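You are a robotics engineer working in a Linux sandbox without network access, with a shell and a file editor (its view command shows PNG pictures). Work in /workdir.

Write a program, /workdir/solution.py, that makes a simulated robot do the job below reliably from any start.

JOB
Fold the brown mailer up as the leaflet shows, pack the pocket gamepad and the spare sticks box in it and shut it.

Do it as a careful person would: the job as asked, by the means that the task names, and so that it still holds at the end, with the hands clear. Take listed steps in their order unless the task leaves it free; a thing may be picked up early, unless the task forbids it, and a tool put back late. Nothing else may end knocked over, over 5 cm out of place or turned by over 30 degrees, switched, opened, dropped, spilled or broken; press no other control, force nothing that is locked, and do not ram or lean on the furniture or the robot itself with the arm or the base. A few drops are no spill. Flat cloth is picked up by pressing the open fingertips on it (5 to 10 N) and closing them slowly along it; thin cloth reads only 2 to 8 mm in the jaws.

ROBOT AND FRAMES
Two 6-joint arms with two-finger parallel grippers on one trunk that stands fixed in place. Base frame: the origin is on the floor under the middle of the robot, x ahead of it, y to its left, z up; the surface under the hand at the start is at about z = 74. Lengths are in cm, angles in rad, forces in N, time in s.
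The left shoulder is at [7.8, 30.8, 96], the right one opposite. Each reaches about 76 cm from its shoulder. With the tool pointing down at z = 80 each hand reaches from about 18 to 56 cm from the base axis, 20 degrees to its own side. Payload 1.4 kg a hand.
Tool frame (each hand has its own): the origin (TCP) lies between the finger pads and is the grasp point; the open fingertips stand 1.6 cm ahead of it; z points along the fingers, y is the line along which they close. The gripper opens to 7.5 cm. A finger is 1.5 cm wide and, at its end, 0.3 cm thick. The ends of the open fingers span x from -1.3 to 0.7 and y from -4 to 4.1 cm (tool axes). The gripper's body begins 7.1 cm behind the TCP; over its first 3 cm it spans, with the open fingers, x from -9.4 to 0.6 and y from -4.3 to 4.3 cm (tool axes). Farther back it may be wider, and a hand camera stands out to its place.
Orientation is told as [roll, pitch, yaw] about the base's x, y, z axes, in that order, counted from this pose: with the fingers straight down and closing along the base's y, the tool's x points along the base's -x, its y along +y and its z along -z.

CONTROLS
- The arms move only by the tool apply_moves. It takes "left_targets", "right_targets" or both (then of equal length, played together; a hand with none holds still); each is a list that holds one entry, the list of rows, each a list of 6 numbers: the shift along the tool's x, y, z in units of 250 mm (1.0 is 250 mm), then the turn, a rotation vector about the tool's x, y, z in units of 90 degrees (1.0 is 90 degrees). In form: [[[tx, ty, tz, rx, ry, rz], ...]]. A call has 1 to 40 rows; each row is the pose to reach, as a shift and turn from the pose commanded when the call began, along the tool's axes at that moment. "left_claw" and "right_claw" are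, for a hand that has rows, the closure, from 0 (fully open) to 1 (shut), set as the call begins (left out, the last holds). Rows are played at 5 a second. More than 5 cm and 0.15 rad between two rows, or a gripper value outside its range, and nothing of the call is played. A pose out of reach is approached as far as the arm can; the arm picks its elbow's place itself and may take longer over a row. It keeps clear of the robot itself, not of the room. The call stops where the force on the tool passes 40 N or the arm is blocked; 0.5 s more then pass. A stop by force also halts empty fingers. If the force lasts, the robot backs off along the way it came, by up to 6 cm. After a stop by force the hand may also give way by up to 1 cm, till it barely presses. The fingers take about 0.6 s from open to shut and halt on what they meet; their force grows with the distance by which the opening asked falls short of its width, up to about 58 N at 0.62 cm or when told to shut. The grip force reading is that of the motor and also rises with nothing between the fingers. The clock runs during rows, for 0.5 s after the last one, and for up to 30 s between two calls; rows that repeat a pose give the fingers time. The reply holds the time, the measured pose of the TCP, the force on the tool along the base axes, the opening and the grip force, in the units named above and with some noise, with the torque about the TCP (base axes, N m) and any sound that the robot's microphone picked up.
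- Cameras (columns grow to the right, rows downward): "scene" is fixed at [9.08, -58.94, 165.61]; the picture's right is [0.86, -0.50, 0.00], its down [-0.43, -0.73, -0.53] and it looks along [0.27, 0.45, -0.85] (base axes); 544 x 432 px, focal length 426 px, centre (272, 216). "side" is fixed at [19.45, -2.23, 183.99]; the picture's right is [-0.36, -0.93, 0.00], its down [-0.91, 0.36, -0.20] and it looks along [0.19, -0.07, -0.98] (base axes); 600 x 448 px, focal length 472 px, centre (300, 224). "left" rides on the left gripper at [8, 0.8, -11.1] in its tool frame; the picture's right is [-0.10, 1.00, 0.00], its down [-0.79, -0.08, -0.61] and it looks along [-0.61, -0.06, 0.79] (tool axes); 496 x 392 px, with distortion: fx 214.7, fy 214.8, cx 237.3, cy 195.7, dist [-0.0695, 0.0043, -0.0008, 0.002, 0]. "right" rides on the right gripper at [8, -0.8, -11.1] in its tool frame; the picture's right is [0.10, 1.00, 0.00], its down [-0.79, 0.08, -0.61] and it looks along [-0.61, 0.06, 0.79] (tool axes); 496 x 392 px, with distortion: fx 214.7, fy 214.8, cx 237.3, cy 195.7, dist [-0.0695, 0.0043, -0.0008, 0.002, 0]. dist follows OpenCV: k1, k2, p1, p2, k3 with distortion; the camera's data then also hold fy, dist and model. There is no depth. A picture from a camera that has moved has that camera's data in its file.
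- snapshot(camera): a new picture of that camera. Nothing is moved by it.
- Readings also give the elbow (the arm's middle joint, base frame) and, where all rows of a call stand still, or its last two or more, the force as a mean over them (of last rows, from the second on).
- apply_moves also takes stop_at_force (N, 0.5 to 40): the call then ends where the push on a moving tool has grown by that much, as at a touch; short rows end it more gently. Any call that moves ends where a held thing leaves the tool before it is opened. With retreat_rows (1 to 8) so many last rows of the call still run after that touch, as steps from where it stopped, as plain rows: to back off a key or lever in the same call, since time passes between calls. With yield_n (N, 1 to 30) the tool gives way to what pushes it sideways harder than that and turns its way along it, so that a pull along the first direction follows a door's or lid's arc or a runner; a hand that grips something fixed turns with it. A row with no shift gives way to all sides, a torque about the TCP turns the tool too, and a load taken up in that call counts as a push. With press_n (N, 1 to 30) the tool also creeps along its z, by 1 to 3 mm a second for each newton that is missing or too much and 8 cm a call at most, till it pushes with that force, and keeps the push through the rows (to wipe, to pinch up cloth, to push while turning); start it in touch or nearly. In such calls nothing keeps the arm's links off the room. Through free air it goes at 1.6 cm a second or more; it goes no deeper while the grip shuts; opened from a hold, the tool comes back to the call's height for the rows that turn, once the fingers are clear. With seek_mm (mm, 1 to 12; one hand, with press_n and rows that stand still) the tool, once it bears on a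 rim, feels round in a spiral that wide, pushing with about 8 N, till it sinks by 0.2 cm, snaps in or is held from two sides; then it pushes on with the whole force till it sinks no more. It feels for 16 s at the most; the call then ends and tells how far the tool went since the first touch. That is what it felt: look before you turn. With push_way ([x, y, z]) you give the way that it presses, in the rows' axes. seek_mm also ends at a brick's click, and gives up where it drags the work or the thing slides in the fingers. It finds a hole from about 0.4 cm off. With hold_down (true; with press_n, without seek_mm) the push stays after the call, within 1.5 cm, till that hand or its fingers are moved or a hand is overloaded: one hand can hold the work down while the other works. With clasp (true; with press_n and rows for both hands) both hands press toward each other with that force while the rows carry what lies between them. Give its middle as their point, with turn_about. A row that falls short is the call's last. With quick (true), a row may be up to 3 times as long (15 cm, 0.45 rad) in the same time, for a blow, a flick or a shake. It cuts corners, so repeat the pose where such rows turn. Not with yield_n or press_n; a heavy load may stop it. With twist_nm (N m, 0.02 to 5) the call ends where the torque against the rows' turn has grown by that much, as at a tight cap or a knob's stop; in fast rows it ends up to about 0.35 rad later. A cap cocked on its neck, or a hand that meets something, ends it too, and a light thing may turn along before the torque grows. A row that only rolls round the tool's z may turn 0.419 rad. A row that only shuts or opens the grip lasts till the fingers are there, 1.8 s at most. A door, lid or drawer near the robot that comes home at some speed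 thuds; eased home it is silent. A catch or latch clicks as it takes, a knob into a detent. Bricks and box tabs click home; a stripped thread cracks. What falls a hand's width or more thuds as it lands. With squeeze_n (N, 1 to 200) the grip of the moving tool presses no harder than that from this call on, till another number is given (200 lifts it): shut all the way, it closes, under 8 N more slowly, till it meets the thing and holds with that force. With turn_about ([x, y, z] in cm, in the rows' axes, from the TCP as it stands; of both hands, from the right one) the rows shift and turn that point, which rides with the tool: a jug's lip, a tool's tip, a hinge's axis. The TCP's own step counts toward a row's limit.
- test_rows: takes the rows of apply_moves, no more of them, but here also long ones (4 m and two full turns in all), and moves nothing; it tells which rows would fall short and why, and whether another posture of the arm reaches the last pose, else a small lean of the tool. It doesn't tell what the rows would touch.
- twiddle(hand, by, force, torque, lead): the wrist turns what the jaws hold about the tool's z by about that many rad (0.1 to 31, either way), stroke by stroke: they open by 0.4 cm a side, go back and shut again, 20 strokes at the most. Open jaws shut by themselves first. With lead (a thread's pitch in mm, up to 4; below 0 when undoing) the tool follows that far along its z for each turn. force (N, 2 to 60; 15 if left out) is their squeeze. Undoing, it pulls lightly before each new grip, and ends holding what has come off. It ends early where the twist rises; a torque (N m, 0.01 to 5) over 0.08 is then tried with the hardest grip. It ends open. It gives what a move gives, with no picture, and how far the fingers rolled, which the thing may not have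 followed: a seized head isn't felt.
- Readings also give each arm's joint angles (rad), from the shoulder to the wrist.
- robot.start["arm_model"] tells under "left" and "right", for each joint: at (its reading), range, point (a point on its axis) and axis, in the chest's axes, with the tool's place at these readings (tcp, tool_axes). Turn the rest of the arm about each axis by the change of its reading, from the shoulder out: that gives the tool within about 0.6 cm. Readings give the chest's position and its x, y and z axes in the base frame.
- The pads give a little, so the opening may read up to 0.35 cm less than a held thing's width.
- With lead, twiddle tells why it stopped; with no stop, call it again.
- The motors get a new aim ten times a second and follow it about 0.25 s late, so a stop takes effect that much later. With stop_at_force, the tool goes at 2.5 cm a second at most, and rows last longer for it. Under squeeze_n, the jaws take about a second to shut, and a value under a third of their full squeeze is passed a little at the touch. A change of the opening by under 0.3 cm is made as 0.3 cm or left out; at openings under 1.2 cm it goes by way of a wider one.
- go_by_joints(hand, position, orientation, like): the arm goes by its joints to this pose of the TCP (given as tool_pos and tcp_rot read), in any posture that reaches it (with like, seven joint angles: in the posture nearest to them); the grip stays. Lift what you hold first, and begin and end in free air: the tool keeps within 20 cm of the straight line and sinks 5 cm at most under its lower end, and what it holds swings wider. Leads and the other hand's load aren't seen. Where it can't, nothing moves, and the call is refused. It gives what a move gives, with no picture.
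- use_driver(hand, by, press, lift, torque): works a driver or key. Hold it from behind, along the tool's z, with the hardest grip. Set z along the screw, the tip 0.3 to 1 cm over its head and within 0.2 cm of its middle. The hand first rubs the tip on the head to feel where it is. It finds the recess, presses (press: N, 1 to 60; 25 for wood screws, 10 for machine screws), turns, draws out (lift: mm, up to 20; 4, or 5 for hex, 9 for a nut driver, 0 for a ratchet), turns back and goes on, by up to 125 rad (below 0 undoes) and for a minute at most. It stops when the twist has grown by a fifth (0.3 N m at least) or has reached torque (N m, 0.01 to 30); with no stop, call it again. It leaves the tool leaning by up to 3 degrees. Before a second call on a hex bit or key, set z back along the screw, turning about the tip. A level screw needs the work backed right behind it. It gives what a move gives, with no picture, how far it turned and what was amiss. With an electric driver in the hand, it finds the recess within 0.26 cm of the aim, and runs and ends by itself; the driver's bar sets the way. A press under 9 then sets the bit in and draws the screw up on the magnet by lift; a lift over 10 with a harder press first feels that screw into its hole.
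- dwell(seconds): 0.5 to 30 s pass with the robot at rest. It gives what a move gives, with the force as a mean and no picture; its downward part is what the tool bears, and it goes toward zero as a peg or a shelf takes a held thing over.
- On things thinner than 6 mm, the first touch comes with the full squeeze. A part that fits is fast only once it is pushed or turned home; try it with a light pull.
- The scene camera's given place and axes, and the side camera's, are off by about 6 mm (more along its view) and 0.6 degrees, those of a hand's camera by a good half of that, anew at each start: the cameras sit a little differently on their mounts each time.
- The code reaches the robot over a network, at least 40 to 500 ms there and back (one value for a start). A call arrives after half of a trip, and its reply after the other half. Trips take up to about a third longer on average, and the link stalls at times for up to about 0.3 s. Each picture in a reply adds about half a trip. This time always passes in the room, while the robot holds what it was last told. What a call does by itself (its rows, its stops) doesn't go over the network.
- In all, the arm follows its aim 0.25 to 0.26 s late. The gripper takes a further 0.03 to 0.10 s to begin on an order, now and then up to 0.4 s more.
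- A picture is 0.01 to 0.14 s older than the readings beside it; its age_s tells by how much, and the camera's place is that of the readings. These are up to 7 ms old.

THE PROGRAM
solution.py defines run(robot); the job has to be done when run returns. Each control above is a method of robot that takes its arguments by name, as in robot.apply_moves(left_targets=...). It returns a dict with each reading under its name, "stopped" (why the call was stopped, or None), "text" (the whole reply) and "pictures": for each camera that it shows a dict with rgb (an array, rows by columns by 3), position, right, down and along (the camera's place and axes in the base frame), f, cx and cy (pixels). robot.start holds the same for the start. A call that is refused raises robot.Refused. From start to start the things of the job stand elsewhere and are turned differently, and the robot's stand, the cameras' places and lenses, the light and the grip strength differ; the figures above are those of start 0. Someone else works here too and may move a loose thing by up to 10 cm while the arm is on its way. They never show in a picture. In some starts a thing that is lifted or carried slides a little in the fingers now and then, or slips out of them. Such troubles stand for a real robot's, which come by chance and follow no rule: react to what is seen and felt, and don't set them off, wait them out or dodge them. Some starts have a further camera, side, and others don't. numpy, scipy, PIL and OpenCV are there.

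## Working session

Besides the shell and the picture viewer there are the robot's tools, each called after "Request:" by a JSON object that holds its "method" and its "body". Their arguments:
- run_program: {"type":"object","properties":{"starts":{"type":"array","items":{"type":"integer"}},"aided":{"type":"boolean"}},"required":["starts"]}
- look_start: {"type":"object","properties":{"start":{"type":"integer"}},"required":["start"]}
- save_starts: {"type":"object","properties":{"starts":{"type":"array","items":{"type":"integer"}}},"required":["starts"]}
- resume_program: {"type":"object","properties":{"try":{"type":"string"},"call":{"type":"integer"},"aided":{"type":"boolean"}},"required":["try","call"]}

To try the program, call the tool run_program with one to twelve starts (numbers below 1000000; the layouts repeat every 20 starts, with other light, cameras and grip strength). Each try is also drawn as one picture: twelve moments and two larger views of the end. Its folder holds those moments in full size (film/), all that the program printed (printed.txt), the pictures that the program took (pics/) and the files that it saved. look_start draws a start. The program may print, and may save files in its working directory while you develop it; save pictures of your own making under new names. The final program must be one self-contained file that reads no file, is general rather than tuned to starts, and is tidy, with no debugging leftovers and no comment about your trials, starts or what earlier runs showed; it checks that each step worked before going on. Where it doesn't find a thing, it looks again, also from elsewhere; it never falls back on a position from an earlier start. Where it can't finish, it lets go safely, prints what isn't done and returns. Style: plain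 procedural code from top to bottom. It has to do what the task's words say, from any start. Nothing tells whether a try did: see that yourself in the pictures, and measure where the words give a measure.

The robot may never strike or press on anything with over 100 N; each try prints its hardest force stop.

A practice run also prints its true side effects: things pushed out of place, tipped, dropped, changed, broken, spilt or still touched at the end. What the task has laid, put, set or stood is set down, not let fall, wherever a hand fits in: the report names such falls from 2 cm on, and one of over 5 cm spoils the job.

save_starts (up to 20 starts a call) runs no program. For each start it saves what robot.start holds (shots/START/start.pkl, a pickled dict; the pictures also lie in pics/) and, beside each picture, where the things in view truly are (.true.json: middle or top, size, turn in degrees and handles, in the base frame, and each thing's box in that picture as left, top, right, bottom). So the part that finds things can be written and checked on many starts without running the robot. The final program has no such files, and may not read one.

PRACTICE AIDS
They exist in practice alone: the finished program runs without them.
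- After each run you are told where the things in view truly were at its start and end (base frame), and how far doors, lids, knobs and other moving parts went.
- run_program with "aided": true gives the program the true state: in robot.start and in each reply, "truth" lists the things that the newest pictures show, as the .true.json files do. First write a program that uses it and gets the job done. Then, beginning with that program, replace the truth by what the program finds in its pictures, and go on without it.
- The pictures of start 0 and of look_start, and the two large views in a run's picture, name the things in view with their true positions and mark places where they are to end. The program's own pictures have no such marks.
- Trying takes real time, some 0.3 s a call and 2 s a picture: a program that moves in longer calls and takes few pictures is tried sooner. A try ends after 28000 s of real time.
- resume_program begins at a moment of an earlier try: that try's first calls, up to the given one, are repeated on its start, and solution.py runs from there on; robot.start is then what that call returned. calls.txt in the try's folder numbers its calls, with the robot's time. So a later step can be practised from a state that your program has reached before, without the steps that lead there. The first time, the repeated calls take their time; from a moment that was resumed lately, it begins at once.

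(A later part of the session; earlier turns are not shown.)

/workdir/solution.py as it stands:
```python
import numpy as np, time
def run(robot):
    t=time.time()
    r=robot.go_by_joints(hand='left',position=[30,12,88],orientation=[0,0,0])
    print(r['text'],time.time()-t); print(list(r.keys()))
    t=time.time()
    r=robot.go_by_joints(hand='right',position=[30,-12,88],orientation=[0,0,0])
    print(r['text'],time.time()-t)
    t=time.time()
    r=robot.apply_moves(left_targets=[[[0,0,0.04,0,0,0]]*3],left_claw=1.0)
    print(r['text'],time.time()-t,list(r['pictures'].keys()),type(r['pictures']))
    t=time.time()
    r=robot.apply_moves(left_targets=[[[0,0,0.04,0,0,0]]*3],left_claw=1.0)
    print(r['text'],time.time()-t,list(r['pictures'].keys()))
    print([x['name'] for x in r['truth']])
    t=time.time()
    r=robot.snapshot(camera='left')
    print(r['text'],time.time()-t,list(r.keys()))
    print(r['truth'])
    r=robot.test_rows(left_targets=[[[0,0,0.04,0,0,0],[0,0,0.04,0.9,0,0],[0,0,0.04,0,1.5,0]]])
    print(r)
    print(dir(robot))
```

View /workdir/runs/002_start0/film.png

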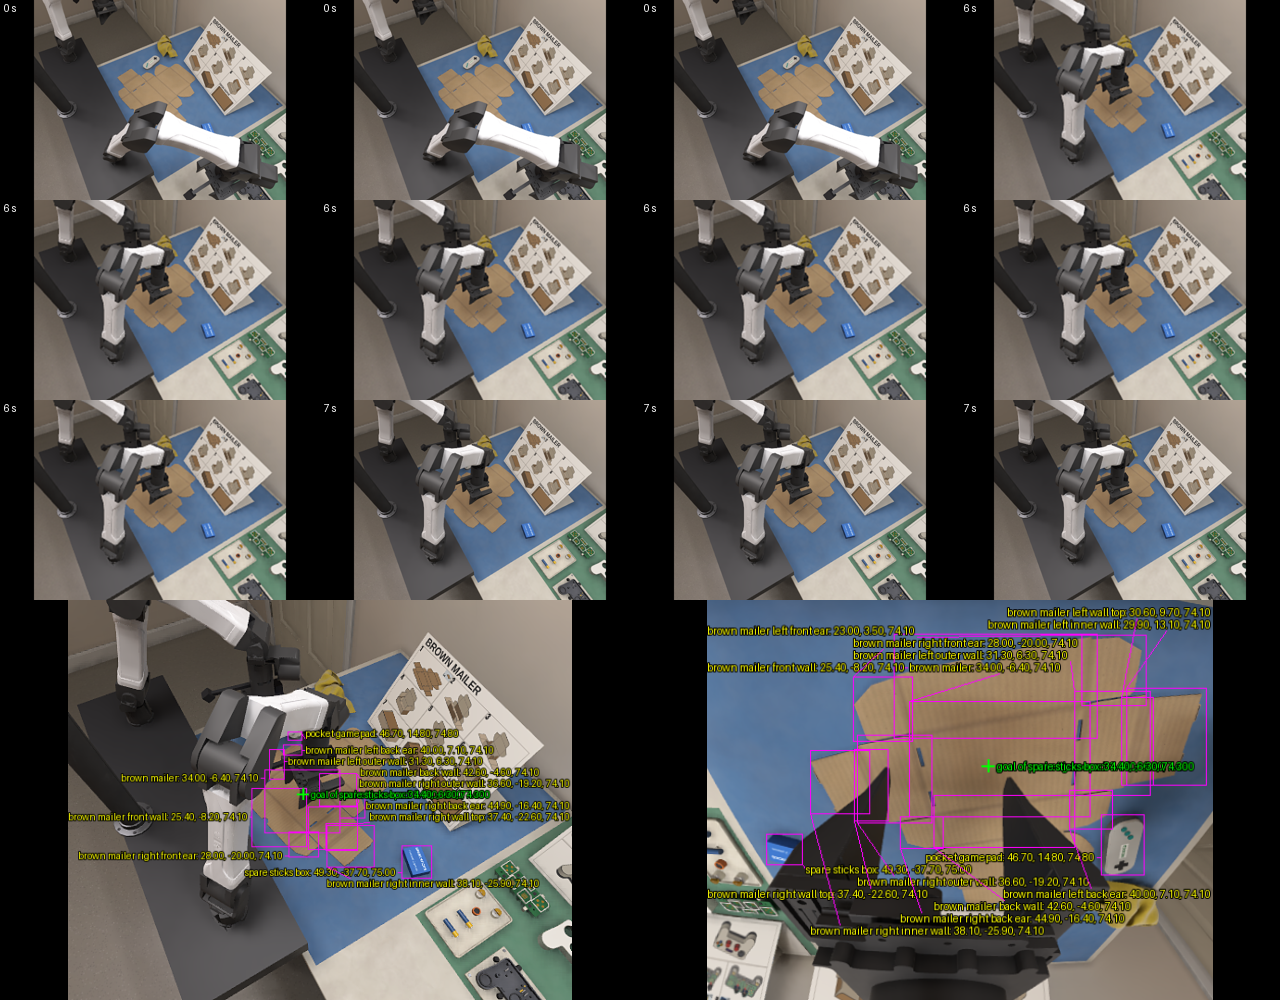

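```bash
cd /workdir; mkdir -p src; cat > src/base.py <<'EOF'
import numpy as np
import cv2
from scipy.spatial.transform import Rotation

HANDS = ("left", "right")
DOWN = np.diag([-1.0, 1.0, -1.0])
S = {}


def rot(axis, deg):
    a = {"x": (1, 0, 0), "y": (0, 1, 0), "z": (0, 0, 1)}[axis] if isinstance(axis, str) else axis
    a = np.asarray(a, float)
    return Rotation.from_rotvec(a / np.linalg.norm(a) * np.radians(deg)).as_matrix()


def pose(p=(0, 0, 0), R=np.eye(3)):
    T = np.eye(4)
    T[:3, :3] = R
    T[:3, 3] = p
    return T


def inv(T):
    return pose(-T[:3, :3].T @ T[:3, 3], T[:3, :3].T)


def carry(T, pts):
    return np.asarray(pts, float) @ T[:3, :3].T + T[:3, 3]


def rotvec(R):
    return Rotation.from_matrix(R).as_rotvec()


def expm(v):
    return cv2.Rodrigues(np.asarray(v, float))[0]


def blend(A, B, t):
    return pose(A[:3, 3] + t * (B[:3, 3] - A[:3, 3]), A[:3, :3] @ expm(t * rotvec(A[:3, :3].T @ B[:3, :3])))


def read_pose(r, hand):
    return pose(r[hand + "_tool_pos"], Rotation.from_euler("xyz", r[hand + "_tcp_rot"]).as_matrix() @ DOWN)


JOINTS = [0, 1, 3, 4, 5, 6]


def fk(hand, q):
    m = S["arm"][hand]
    T = pose(S["chest"])
    pts, axes = [], []
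    for k, j in enumerate(JOINTS):
        p, a = np.array(m["point"][j]), np.array(m["axis"][j])
        a = a / np.linalg.norm(a)
        pts.append(carry(T, p))
        axes.append(T[:3, :3] @ a)
        R = expm(a * (q[k] - m["at"][j]))
        T = T @ pose(p - R @ p, R)
    u, _, vt = np.linalg.svd(np.array(m["tool_axes"]).T)
    return T @ pose(m["tcp"], u @ vt), np.array(pts), np.array(axes)


def jac(T, pts, axes):
    return np.vstack([np.cross(axes, T[:3, 3] - pts).T, axes.T])


def ik(hand, goal, q0=None):
    lim = np.array(S["arm"][hand]["range"])[JOINTS]
    if q0 is None:
        side = 1 if hand == "left" else -1
        w = carry(goal, [-4.4, 0, -16.6])
        q0 = [-side * np.arctan2(w[1] - 30 * side, w[0] - 6), 0.6, 1.7, 0.5, 1.57, 0.0]
    q = np.array(q0, float)
    for _ in range(60):
        T, pts, axes = fk(hand, q)
        e = np.r_[goal[:3, 3] - T[:3, 3], 15 * rotvec(goal[:3, :3] @ T[:3, :3].T)]
        if np.linalg.norm(e) < 0.01:
            break
        J = jac(T, pts, axes) * np.array([1, 1, 1, 15, 15, 15])[:, None]
        d = np.linalg.solve(J.T @ J + 0.5 * np.eye(6), J.T @ e)
        q = np.clip(q + d * min(1, 0.5 / (np.abs(d).max() + 1e-9)), lim[:, 0], lim[:, 1])
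    return q, np.linalg.norm(e), np.minimum(q - lim[:, 0], lim[:, 1] - q).min()


def begin(robot):
    r = robot.start
    S.update(robot=robot, arm=r["arm_model"], chest=np.array(r["chest position"]), last=r)
    S["cmd"] = {h: read_pose(r, h) for h in HANDS}


def joints(hand):
    return np.array(S["last"][hand + "_joint angles"])[JOINTS]


def jump(hand, T):
    q = ik(hand, T)[0]
    S["last"] = S["robot"].go_by_joints(
        hand=hand, position=T[:3, 3].tolist(),
        orientation=Rotation.from_matrix(T[:3, :3] @ DOWN).as_euler("xyz").tolist(),
        like=np.insert(q, 2, 0).tolist())
    S["cmd"][hand] = T.copy()


def play(paths, claws={}, step=2.0, turn=0.12, rest=0, **options):
    n = max(len(p) for p in paths.values())
    ways = {h: [S["cmd"][h]] + list(p) + [p[-1]] * (n - len(p)) for h, p in paths.items()}
    rows = {h: [] for h in paths}
    for i in range(n):
        k = 1
        for w in ways.values():
            D = inv(w[i]) @ w[i + 1]
            k = max(k, int(np.ceil(np.linalg.norm(D[:3, 3]) / step)), int(np.ceil(np.linalg.norm(rotvec(D[:3, :3])) / turn)))
        for h, w in ways.items():
            rows[h] += [blend(w[i], w[i + 1], (j + 1) / k) for j in range(k)]
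    for h in rows:
        rows[h] += [rows[h][-1]] * rest
    total = len(rows[h])
    for a in range(0, total, 40):
        args = dict(options)
        for h in rows:
            Ds = [inv(S["cmd"][h]) @ T for T in rows[h][a:a + 40]]
            args[h + "_targets"] = [[np.r_[D[:3, 3] / 25, rotvec(D[:3, :3]) / (np.pi / 2)].tolist() for D in Ds]]
            if h in claws and a == 0:
                args[h + "_claw"] = float(claws[h])
        r = S["last"] = S["robot"].apply_moves(**args)
        for h in rows:
            S["cmd"][h] = rows[h][a:a + 40][-1]
        if r["stopped"]:
            print("STOPPED", r["stopped"])
            for h in rows:
                S["cmd"][h] = read_pose(r, h)
            return False
    return True
EOF
cat > src/dbg.py <<'EOF'


import pickle
LOG = []


def snap(cam, tag=""):
    r = S["robot"].snapshot(camera=cam)
    LOG.append(dict(tag=tag, cam=cam, pic=r["pictures"][cam], truth=r.get("truth"), last={k: v for k, v in S["last"].items() if k not in ("pictures", "truth")}, cmd={h: S["cmd"][h].copy() for h in HANDS}))
    pickle.dump(LOG[-1], open("snap%03d.pkl" % (len(LOG) - 1), "wb"))
    return r
EOF
cat > mk.sh <<'EOF'
#!/bin/bash
cd /workdir; cat "$@" > solution.py; python3 -m py_compile solution.py
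EOF
chmod +x mk.sh
cat > src/e2.py <<'EOF'


def run(robot):
    begin(robot)
    snap("side", "flat")
    for h, p, yaw, pitch in [("left", (32, 5, 90), 0, 0), ("left", (42, -2, 90), 0, 10), ("left", (30, 4, 82), -60, 0), ("left", (36, 12, 80), 0, 30), ("left", (50, -2, 92), 0, 0),("left", (48, -14, 97), 0, -35)]:
        jump(h, pose(p, rot("z", yaw) @ rot("y", pitch) @ DOWN))
        robot.dwell(seconds=0.5)
        S["last"] = robot.dwell(seconds=0.5)
        snap(h, "blank")
    jump("left", pose((30, 40, 95), DOWN))
    for h, p, yaw, pitch in [("right", (32, -15, 90), 0, 0), ("right", (42, -10, 90), 0, 10), ("right", (34, -12, 82), 60, 0), ("right", (40, -22, 80), 0, 30)]:
        jump(h, pose(p, rot("z", yaw) @ rot("y", pitch) @ DOWN))
        S["last"] = robot.dwell(seconds=0.5)
        snap(h, "blank")
    # left looks at the right gripper
    jump("right", pose((36, -8, 84), DOWN))
    jump("left", pose((36, 6, 80), rot("z", -90) @ rot("y", -35) @ DOWN))
    S["last"] = robot.dwell(seconds=0.5)
    snap("left", "grip"); snap("right", "grip")
    play({"right": [S["cmd"]["right"]]}, {"right": 1}, rest=4)
    snap("left", "grip"); snap("right", "grip")
    jump("right", pose((36, -8, 84), rot("z", 45) @ DOWN))
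    snap("left", "grip")
    jump("right", pose((36, -8, 84), rot("z", 90) @ DOWN))
    snap("left", "grip")
    play({"right": [S["cmd"]["right"]]}, {"right": 0}, rest=4)
    snap("left", "grip")
    play({"left": [S["cmd"]["left"]]}, {"left": 1}, rest=4)
    snap("left", "grip"); snap("scene", "grip"); snap("side", "grip")
EOF
./mk.sh src/base.py src/dbg.py src/e2.py
python3 -c "
import pickle,numpy as np,types
from solution import *
r=pickle.load(open('shots/0/start.pkl','rb'))
begin(types.SimpleNamespace(start=r))
np.set_printoptions(precision=3,suppress=True)
print(fk('left',[0.562, 0.302, 1.855, 0.965, 1.564, 0.564])[0])
print(fk('right',[0.565, 0.328, 1.861, 0.969, 1.557, 0.564])[0])
for h,T in [('left',pose((36, 6, 80), rot('z', -90) @ rot('y', -35) @ DOWN)),('right',pose((36, -8, 84), rot('z', 90) @ DOWN)),('left',pose((48,-14,97),rot('y',-35)@DOWN)),('left',pose((50,-2,92),DOWN)),('left',pose((36,12,80),rot('y',30)@DOWN))]:
    print(ik(h,T),T[:3,2])
"
```

```text
[[-1.    -0.002  0.013 30.36 ]
 [-0.002  1.    -0.016 11.771]
 [-0.013 -0.016 -1.    88.578]
 [ 0.     0.     0.     1.   ]]
[[ -1.     -0.001  -0.021  29.821]
 [ -0.001   1.      0.003 -11.819]
 [  0.021   0.003  -1.     87.762]
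 [  0.      0.      0.      1.   ]]
(array([ 0.542,  0.453,  2.078,  0.264,  1.057, -0.936]), np.float64(8.72699120366824e-05), np.float64(0.9760502300411291)) [ 0.    -0.574 -0.819]
(array([ 0.721,  0.592,  1.621,  0.928,  1.571, -0.849]), np.float64(2.3497474156852106e-05), np.float64(0.6078808123571805)) [ 0.  0. -1.]
(array([0.884, 0.91 , 0.7  , 0.989, 2.026, 0.745]), np.float64(3.947667737918124), np.float64(0.5465305103976438)) [ 0.574  0.    -0.819]
(array([0.583, 0.977, 0.7  , 1.272, 1.567, 0.598]), np.float64(4.779142475318782), np.float64(0.2634008340608831)) [ 0.  0. -1.]
(array([0.404, 1.114, 1.059, 1.457, 1.373, 0.355]), np.float64(0.0007858825090428125), np.float64(0.07866375161516026)) [-0.5    0.    -0.866]
```

```bash
cd /workdir; python3 -c "
import pickle,numpy as np,types
from solution import *
np.set_printoptions(precision=3,suppress=True,linewidth=200)
for s in (0,1,2,7):
  r=pickle.load(open(f'shots/{s}/start.pkl','rb'))
  begin(types.SimpleNamespace(start=r))
  for h in HANDS:
    T,p,a=fk(h,[0,0,np.pi/2,np.pi/2,np.pi/2,0])
    if s==0: print(h,T,p,a,sep='\n')
    else: print(T[:3,3],T[:3,2],p[3])
"
sed -i 's/("left", (50, -2, 92), 0, 0),("left", (48, -14, 97), 0, -35)/("left", (48, 0, 90), 0, -20),("left", (52, -2, 94), 0, -45)/; s/("left", (42, -2, 90), 0, 10)/("left", (38, 2, 88), 0, 0)/; s/("right", (42, -10, 90), 0, 10)/("right", (42, -10, 88), 0, 0)/' src/e2.py; ./mk.sh src/base.py src/dbg.py src/e2.py
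```

```text
left
[[ -1.      0.      0.     28.107]
 [  0.      1.     -0.     30.022]
 [ -0.     -0.     -1.    104.379]
 [  0.      0.      0.      1.   ]]
[[  6.     30.02   91.92 ]
 [  8.004  30.017  96.01 ]
 [  8.002  30.021 122.405]
 [ 32.502  30.013 128.407]
 [ 36.45   30.021 121.018]
 [ 32.5    30.019 117.487]]
[[ 0.  0. -1.]
 [-0.  1.  0.]
 [-0.  1.  0.]
 [-0.  1. -0.]
 [ 1.  0.  0.]
 [-0.  0.  1.]]
right
[[ -1.     -0.      0.     28.104]
 [ -0.      1.      0.    -29.975]
 [ -0.      0.     -1.    104.382]
 [  0.      0.      0.      1.   ]]
[[  6.    -29.98   91.92 ]
 [  8.002 -29.973  96.01 ]
 [  8.    -29.98  122.405]
 [ 32.501 -29.972 128.409]
 [ 36.445 -29.978 121.012]
 [ 32.502 -29.979 117.478]]
[[ 0.  0.  1.]
 [-0.  1.  0.]
 [-0.  1.  0.]
 [-0.  1.  0.]
 [-1. -0. -0.]
 [ 0.  0. -1.]]
[ 28.122  30.015 104.376] [ 0.  0. -1.] [ 32.518  30.003 128.406]
[ 28.128 -29.991 104.371] [ 0. -0. -1.] [ 32.524 -29.986 128.397]
[ 28.102  29.993 104.372] [ 0.  0. -1.] [ 32.502  29.992 128.4  ]
[ 28.099 -30.013 104.371] [-0. -0. -1.] [ 32.504 -30.011 128.394]
[ 28.111  29.992 104.379] [ 0.  0. -1.] [ 32.505  29.993 128.416]
[ 28.108 -30.012 104.386] [ 0.  0. -1.] [ 32.504 -30.009 128.413]
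```

Request:
{"method": "run_program", "body": {"starts": [0], "aided": true}}

```text
start 0: the program ran to its end; ended at 54 s after 56 calls; force stops 0; side effects: none; picture: runs/003_start0/film.png
truly, at the start (base frame, cm): brown mailer middle [34.0, -6.4, 74.1], turned -78.0 degrees; pocket gamepad middle [46.7, 14.8, 74.8], turned -161.0 degrees; brown mailer inside top [34.4, -6.3, 74.3], turned -78.0 degrees; spare sticks box middle [49.3, -37.7, 75.0], turned -107.0 degrees; battery cell middle [46.3, -54.4, 74.9], turned -90.0 degrees; battery cell middle [50.3, -54.4, 74.9], turned -90.0 degrees; inner parts tray middle [51.5, -54.4, 74.4], turned -90.0 degrees; lower shell middle [48.0, -72.0, 75.8], turned -90.0 degrees; speaker middle [53.7, -54.4, 74.9], turned -90.0 degrees; brown mailer left inner wall middle [29.9, 13.1, 74.1], turned to 0.0 degrees (shut 90.0, open 0.0); rumble motor middle [57.1, -57.0, 75.4], turned -90.0 degrees; rumble motor middle [57.1, -51.8, 75.4], turned -90.0 degrees; brown mailer left wall top middle [30.6, 9.7, 74.1], turned to 0.0 degrees (shut 90.0, open 0.0); brown mailer right inner wall middle [38.1, -25.9, 74.1], turned to 0.0 degrees (shut 90.0, open 0.0); brown mailer left outer wall middle [31.3, 6.3, 74.1], turned to -0.0 degrees (shut 90.0, open 0.0); direction pad middle [46.7, -86.9, 75.4], turned -90.0 degrees
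truly, at the end (base frame, cm): brown mailer middle [34.0, -6.4, 74.1], turned -78.0 degrees; pocket gamepad middle [46.7, 14.8, 74.8], turned -161.0 degrees; brown mailer inside top [34.4, -6.3, 74.3], turned -78.0 degrees; spare sticks box middle [49.3, -37.7, 75.0], turned -107.0 degrees; brown mailer left back ear middle [40.0, 7.1, 74.1], turned to 0.0 degrees (shut 90.0, open 0.0); brown mailer left outer wall middle [31.3, 6.3, 74.1], turned to -0.0 degrees (shut 90.0, open 0.0); brown mailer left wall top middle [30.6, 9.7, 74.1], turned to 0.0 degrees (shut 90.0, open 0.0); brown mailer left inner wall middle [29.9, 13.1, 74.1], turned to 0.0 degrees (shut 90.0, open 0.0); brown mailer back wall middle [42.6, -4.6, 74.1], turned to -0.0 degrees (shut 90.0, open 0.0); brown mailer right outer wall middle [36.6, -19.2, 74.1], turned to -0.0 degrees (shut 90.0, open 0.0); brown mailer left lid wing middle [48.8, 7.9, 74.1], turned to 0.0 degrees (shut 90.0, open 0.0); brown mailer front wall middle [25.4, -8.2, 74.1], turned to 0.0 degrees (shut 90.0, open 0.0); brown mailer right back ear middle [44.9, -16.4, 74.1], turned to 0.0 degrees (shut 90.0, open 0.0); brown mailer left front ear middle [23.0, 3.5, 74.1], turned to -0.0 degrees (shut 90.0, open 0.0); brown mailer right front ear middle [28.0, -20.0, 74.1], turned to -0.0 degrees (shut 90.0, open 0.0); brown mailer right wall top middle [37.4, -22.6, 74.1], turned to 0.0 degrees (shut 90.0, open 0.0)
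truly, parts that move: brown mailer left inner wall turns from 90 (shut) to 0 (open) degrees: 0 at the start, 0 to 0 on the way, 0 at the end; brown mailer left wall top turns from 90 (shut) to 0 (open) degrees: 0 at the start, 0 to 0 on the way, 0 at the end; brown mailer right inner wall turns from 90 (shut) to 0 (open) degrees: 0 at the start, 0 to 0 on the way, 0 at the end; brown mailer left outer wall turns from 90 (shut) to 0 (open) degrees: -0 at the start, -0 to -0 on the way, -0 at the end; brown mailer left back ear turns from 90 (shut) to 0 (open) degrees: 0 at the start, 0 to 0 on the way, 0 at the end; brown mailer left front ear turns from 90 (shut) to 0 (open) degrees: -0 at the start, -0 to -0 on the way, -0 at the end; brown mailer back wall turns from 90 (shut) to 0 (open) degrees: -0 at the start, -0 to -0 on the way, -0 at the end; brown mailer front wall turns from 90 (shut) to 0 (open) degrees: 0 at the start, 0 to 0 on the way, 0 at the end
```

```bash
cd /workdir; find runs/003_start0 -name 'snap*' | head -3; cat > mont.py <<'EOF'
import sys,pickle,glob,cv2,numpy as np
def load(run):
    d=glob.glob(f'/workdir/runs/{int(run):03d}_*')[0]
    return [pickle.load(open(f,'rb')) for f in sorted(glob.glob(d+'/**/snap*.pkl',recursive=True))]
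def mont(ims,cols,out='/workdir/t/a.png',size=None):
    if size is None: size=(ims[0].shape[1],ims[0].shape[0])
    ims=[cv2.resize(i,size,interpolation=cv2.INTER_CUBIC if size[0]>i.shape[1] else cv2.INTER_AREA) for i in ims]
    while len(ims)%cols: ims.append(np.zeros_like(ims[0]))
    cv2.imwrite(out,np.vstack([np.hstack(ims[i:i+cols]) for i in range(0,len(ims),cols)]))
if __name__=='__main__':
    L=load(sys.argv[1]); cols=int(sys.argv[2]); sc=float(sys.argv[3])
    idx=range(len(L)) if len(sys.argv)<5 else eval('np.r_['+sys.argv[4]+']')
    ims=[]
    for i in idx:
        im=L[i]['pic']['rgb'][:,:,::-1].copy()
        im=(255*(im/255.)**0.8).astype(np.uint8)
        im=cv2.resize(im,(int(496*sc),int(392*sc)),interpolation=cv2.INTER_CUBIC if sc>=1 else cv2.INTER_AREA)
        cv2.putText(im,f"{i} {L[i]['cam'][0]} {L[i]['tag']}",(4,16),0,0.5,(0,255,255),1)
        ims.append(im)
    mont(ims,cols)
EOF
python3 mont.py 3 4 1 1:13; cp t/a.png t/b.png; python3 mont.py 3 3 1.3 11:21
```

```text
runs/003_start0/snap013.pkl
runs/003_start0/snap019.pkl
runs/003_start0/snap004.pkl
```

View /workdir/t/b.png

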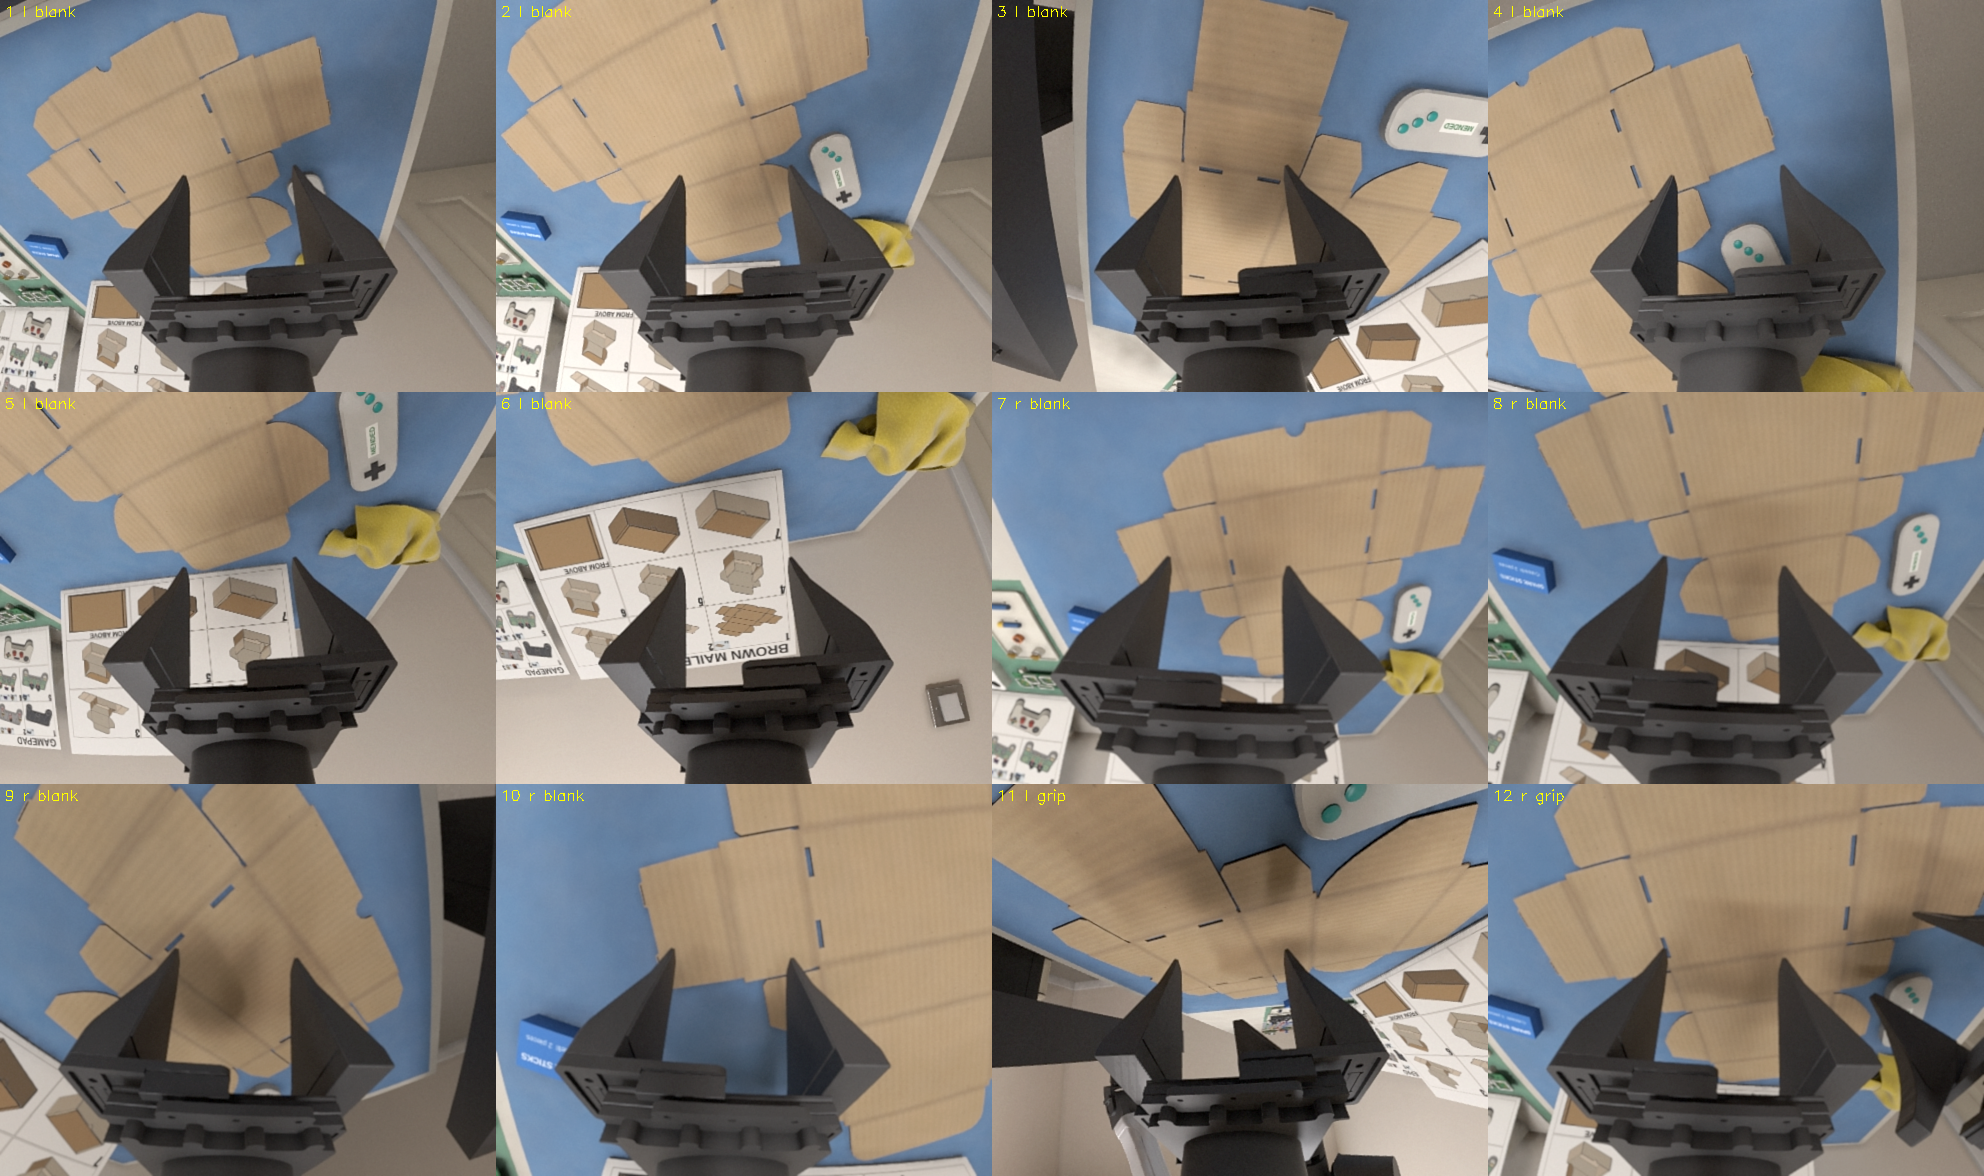

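View /workdir/t/a.png

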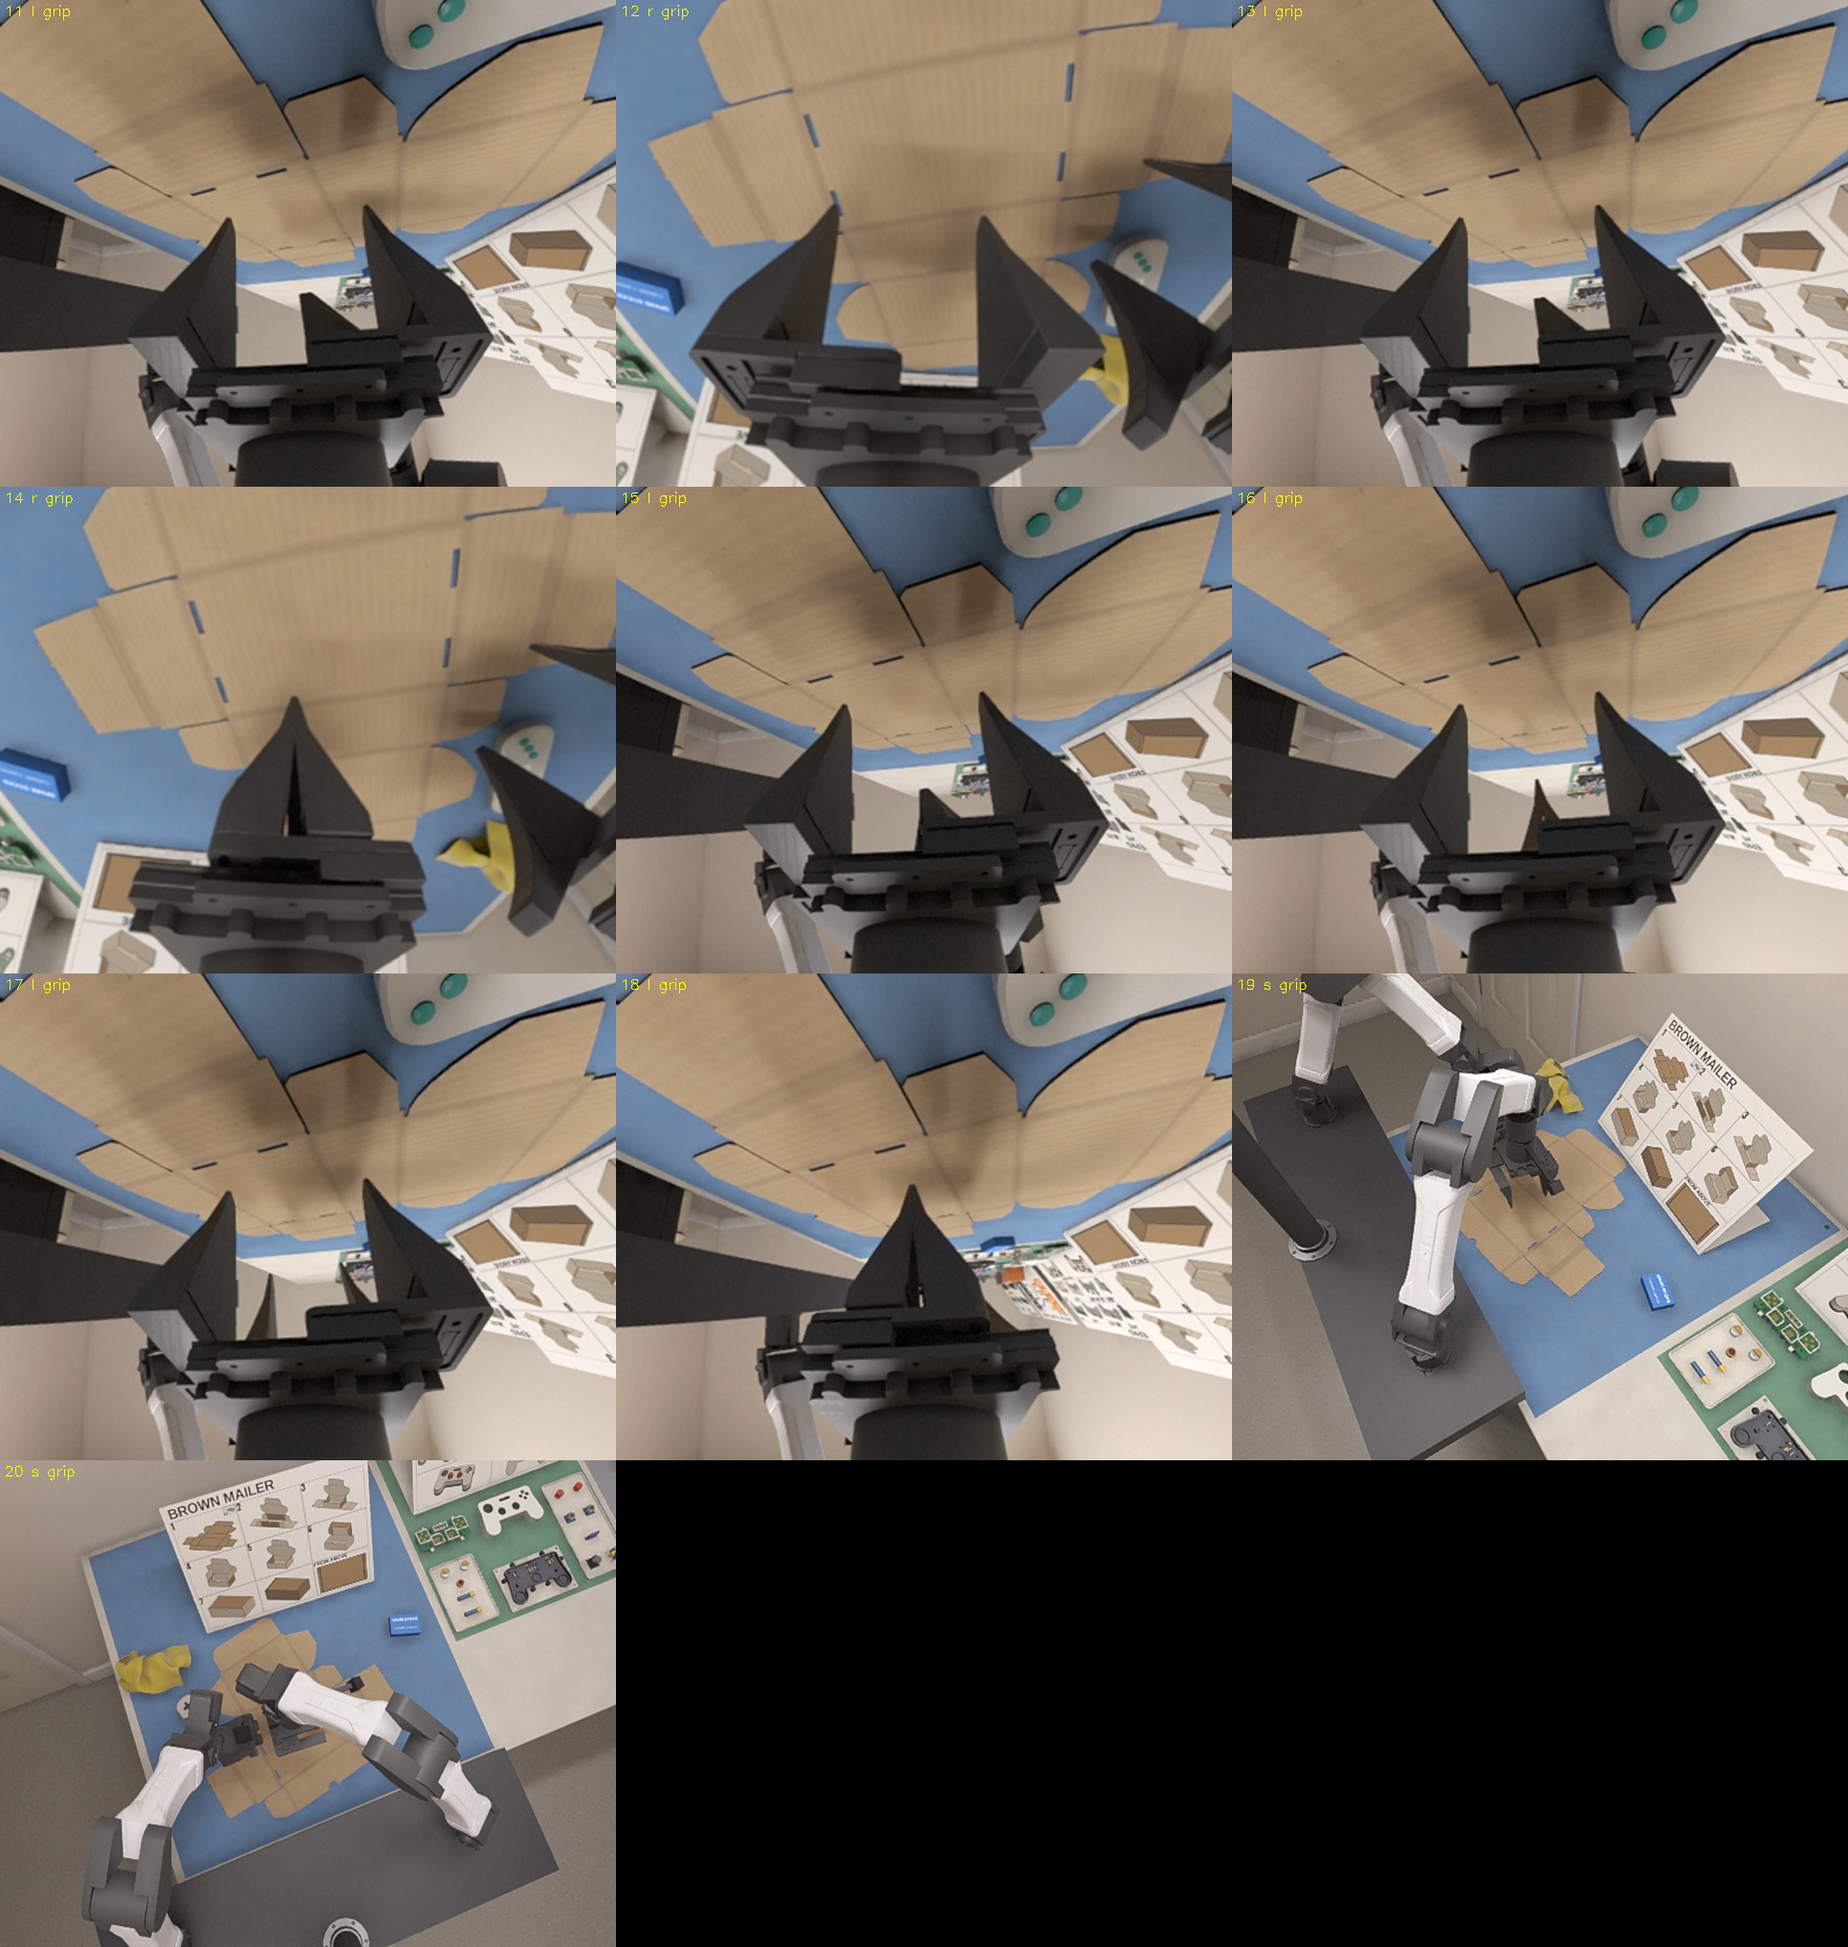

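```bash
cd /workdir; cat > src/cam.py <<'EOF'


def cam_pose(pic):
    u, _, vt = np.linalg.svd(np.array([pic["right"], pic["down"], pic["along"]]).T)
    return pose(pic["position"], u @ vt)


def project(pic, pts):
    """Pixels of points given in the camera's own frame."""
    z = np.maximum(pts[..., 2], 0.5)
    x, y = pts[..., 0] / z, pts[..., 1] / z
    if "dist" in pic:
        k1, k2, p1, p2, k3 = pic["dist"]
        r2 = np.minimum(x * x + y * y, 4.0)
        g = 1 + r2 * (k1 + r2 * (k2 + r2 * k3))
        x, y = x * g + 2 * p1 * x * y + p2 * (r2 + 2 * x * x), y * g + p1 * (r2 + 2 * y * y) + 2 * p2 * x * y
    return np.stack([pic["f"] * x + pic["cx"], pic.get("fy", pic["f"]) * y + pic["cy"]], -1)


def rays(pic, uv):
    K = np.array([[pic["f"], 0, pic["cx"]], [0, pic.get("fy", pic["f"]), pic["cy"]], [0, 0, 1]])
    xy = cv2.undistortPoints(np.asarray(uv, float).reshape(-1, 1, 2), K, np.array(pic.get("dist", np.zeros(5)), float))
    return np.c_[xy[:, 0], np.ones(len(xy))]
EOF
cat src/base.py src/cam.py > lib0.py
cat > t/rect.py <<'EOF'
import sys; sys.path.insert(0,'/workdir')
from lib0 import *
import pickle,json
from mont import *
def truthT(things):
    T={t['name']:t for t in things}
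    m=T['brown mailer']; return pose([m['centre'][0],m['centre'][1],74],rot('z',m['yaw']+90))
res=0.05
xs=np.arange(31,-15,-res); ys=np.arange(26,-26,-res)
X,Y=np.meshgrid(xs,ys,indexing='ij'); P=np.stack([X,Y,0.3+0*X],-1)
def rect(pic,B):
    uv=project(pic,carry(inv(cam_pose(pic))@B,P)).astype(np.float32)
    return cv2.remap(pic['rgb'],uv[...,0]-0.5,uv[...,1]-0.5,cv2.INTER_CUBIC)
def f(im): 
    im=im.astype(np.float32); return np.clip(((im[...,0]-im[...,2])/(im.sum(-1)+10)+0.1)*5,0,1)
ims=[]
for s in [1,0,5,6,8,10,13,14,16,19]:
    d=pickle.load(open(f'shots/{s}/start.pkl','rb'))
    B=truthT(json.load(open(f'shots/{s}/pics/000_side.true.json'))['things'])
    ims.append(rect(d['pictures']['side'],B))
ref=cv2.GaussianBlur(f(ims[0]),(0,0),3)
mask=cv2.dilate((ref>0.6).astype(np.uint8),np.ones((31,31)))
n,lab=cv2.connectedComponents((ref>0.6).astype(np.uint8)); mask=cv2.dilate((lab==lab[620,520]).astype(np.uint8),np.ones((31,31)))
Ws=[]
for im in ims:
    W=np.eye(2,3,dtype=np.float32)
    _,W=cv2.findTransformECC(cv2.GaussianBlur(f(im),(0,0),3),ref,W,cv2.MOTION_AFFINE,(3,100,1e-6),mask,5)
    Ws.append(np.vstack([W,[0,0,1]]))
M=np.mean([np.linalg.inv(W) for W in Ws],0)
out=np.mean([cv2.warpAffine(im,(M@W)[:2],im.shape[1::-1],flags=cv2.INTER_CUBIC) for im,W in zip(ims,Ws)],0)
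out=out[:,:,::-1].astype(np.uint8).copy()
np.save('t/avg.npy',out)
out=cv2.resize(out,None,fx=1.6,fy=1.6,interpolation=cv2.INTER_CUBIC)
o=out.copy()
for x in range(-14,31,2): v=int((31-x)/res*1.6); cv2.line(o,(0,v),(5000,v),(255,255,255),1); cv2.putText(out,str(x),(0,v),0,0.5,(0,255,255),1)
for y in range(-24,26,2): u=int((26-y)/res*1.6); cv2.line(o,(u,0),(u,5000),(255,255,255),1); cv2.putText(out,str(y),(u,15),0,0.5,(0,255,255),1)
cv2.imwrite('t/a.png',cv2.addWeighted(out,0.8,o,0.2,0))
EOF
python3 t/rect.py
```

```text
(no output)
```

View /workdir/t/a.png

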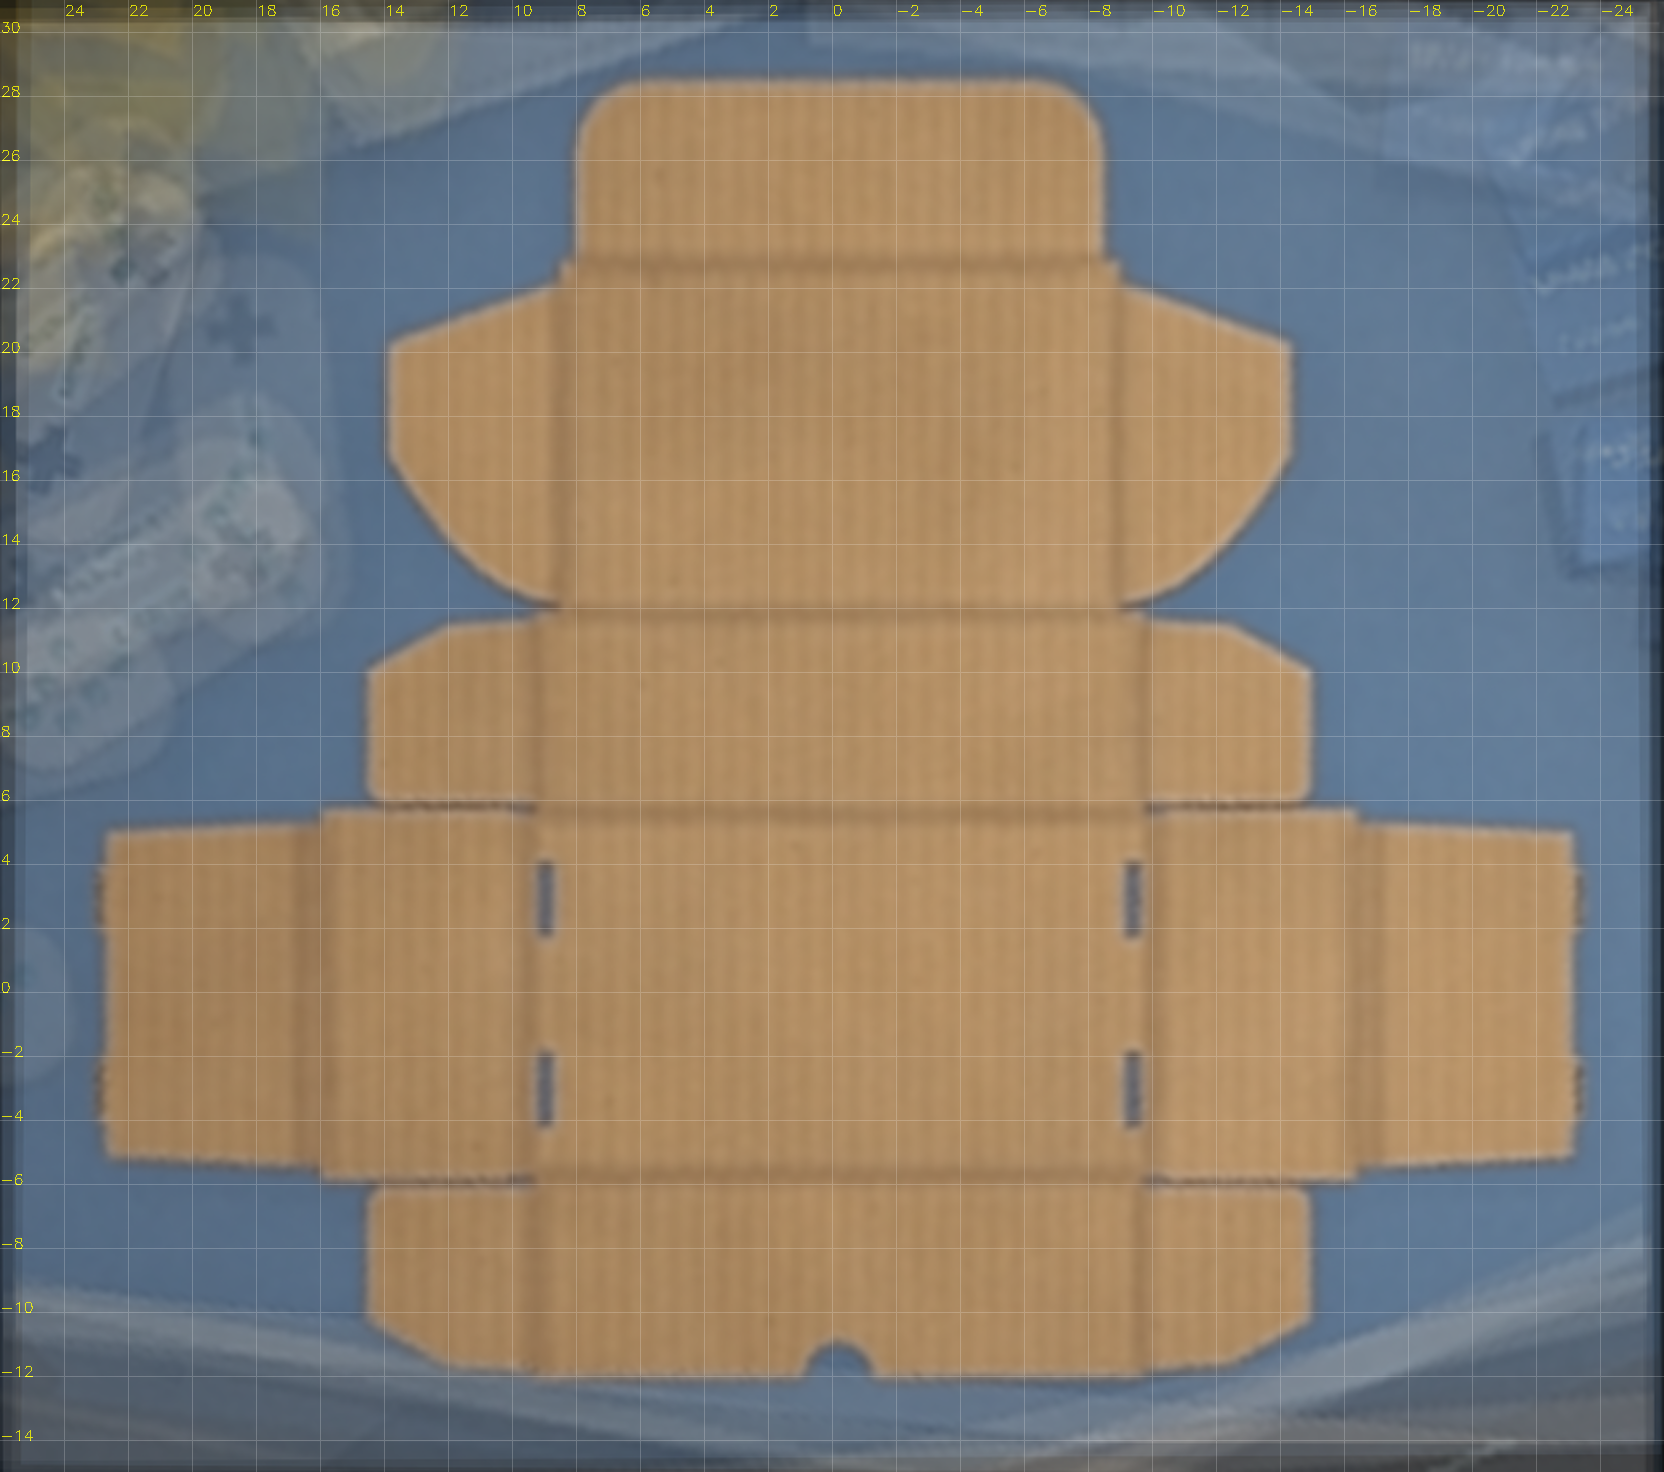

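```bash
cd /workdir; python3 -c "
from mont import *
L=load(3)
def z(i,x,y,w=124,h=98): return cv2.resize(L[i]['pic']['rgb'][y:y+h,x:x+w,::-1],None,fx=4,fy=4,interpolation=cv2.INTER_CUBIC)
mont([z(3,260,0),z(3,130,90),z(11,215,40),z(4,200,30),z(14,175,150),z(12,372,100),z(12,372,200),z(6,130,90)],4)
"
```

```text
(no output)
```

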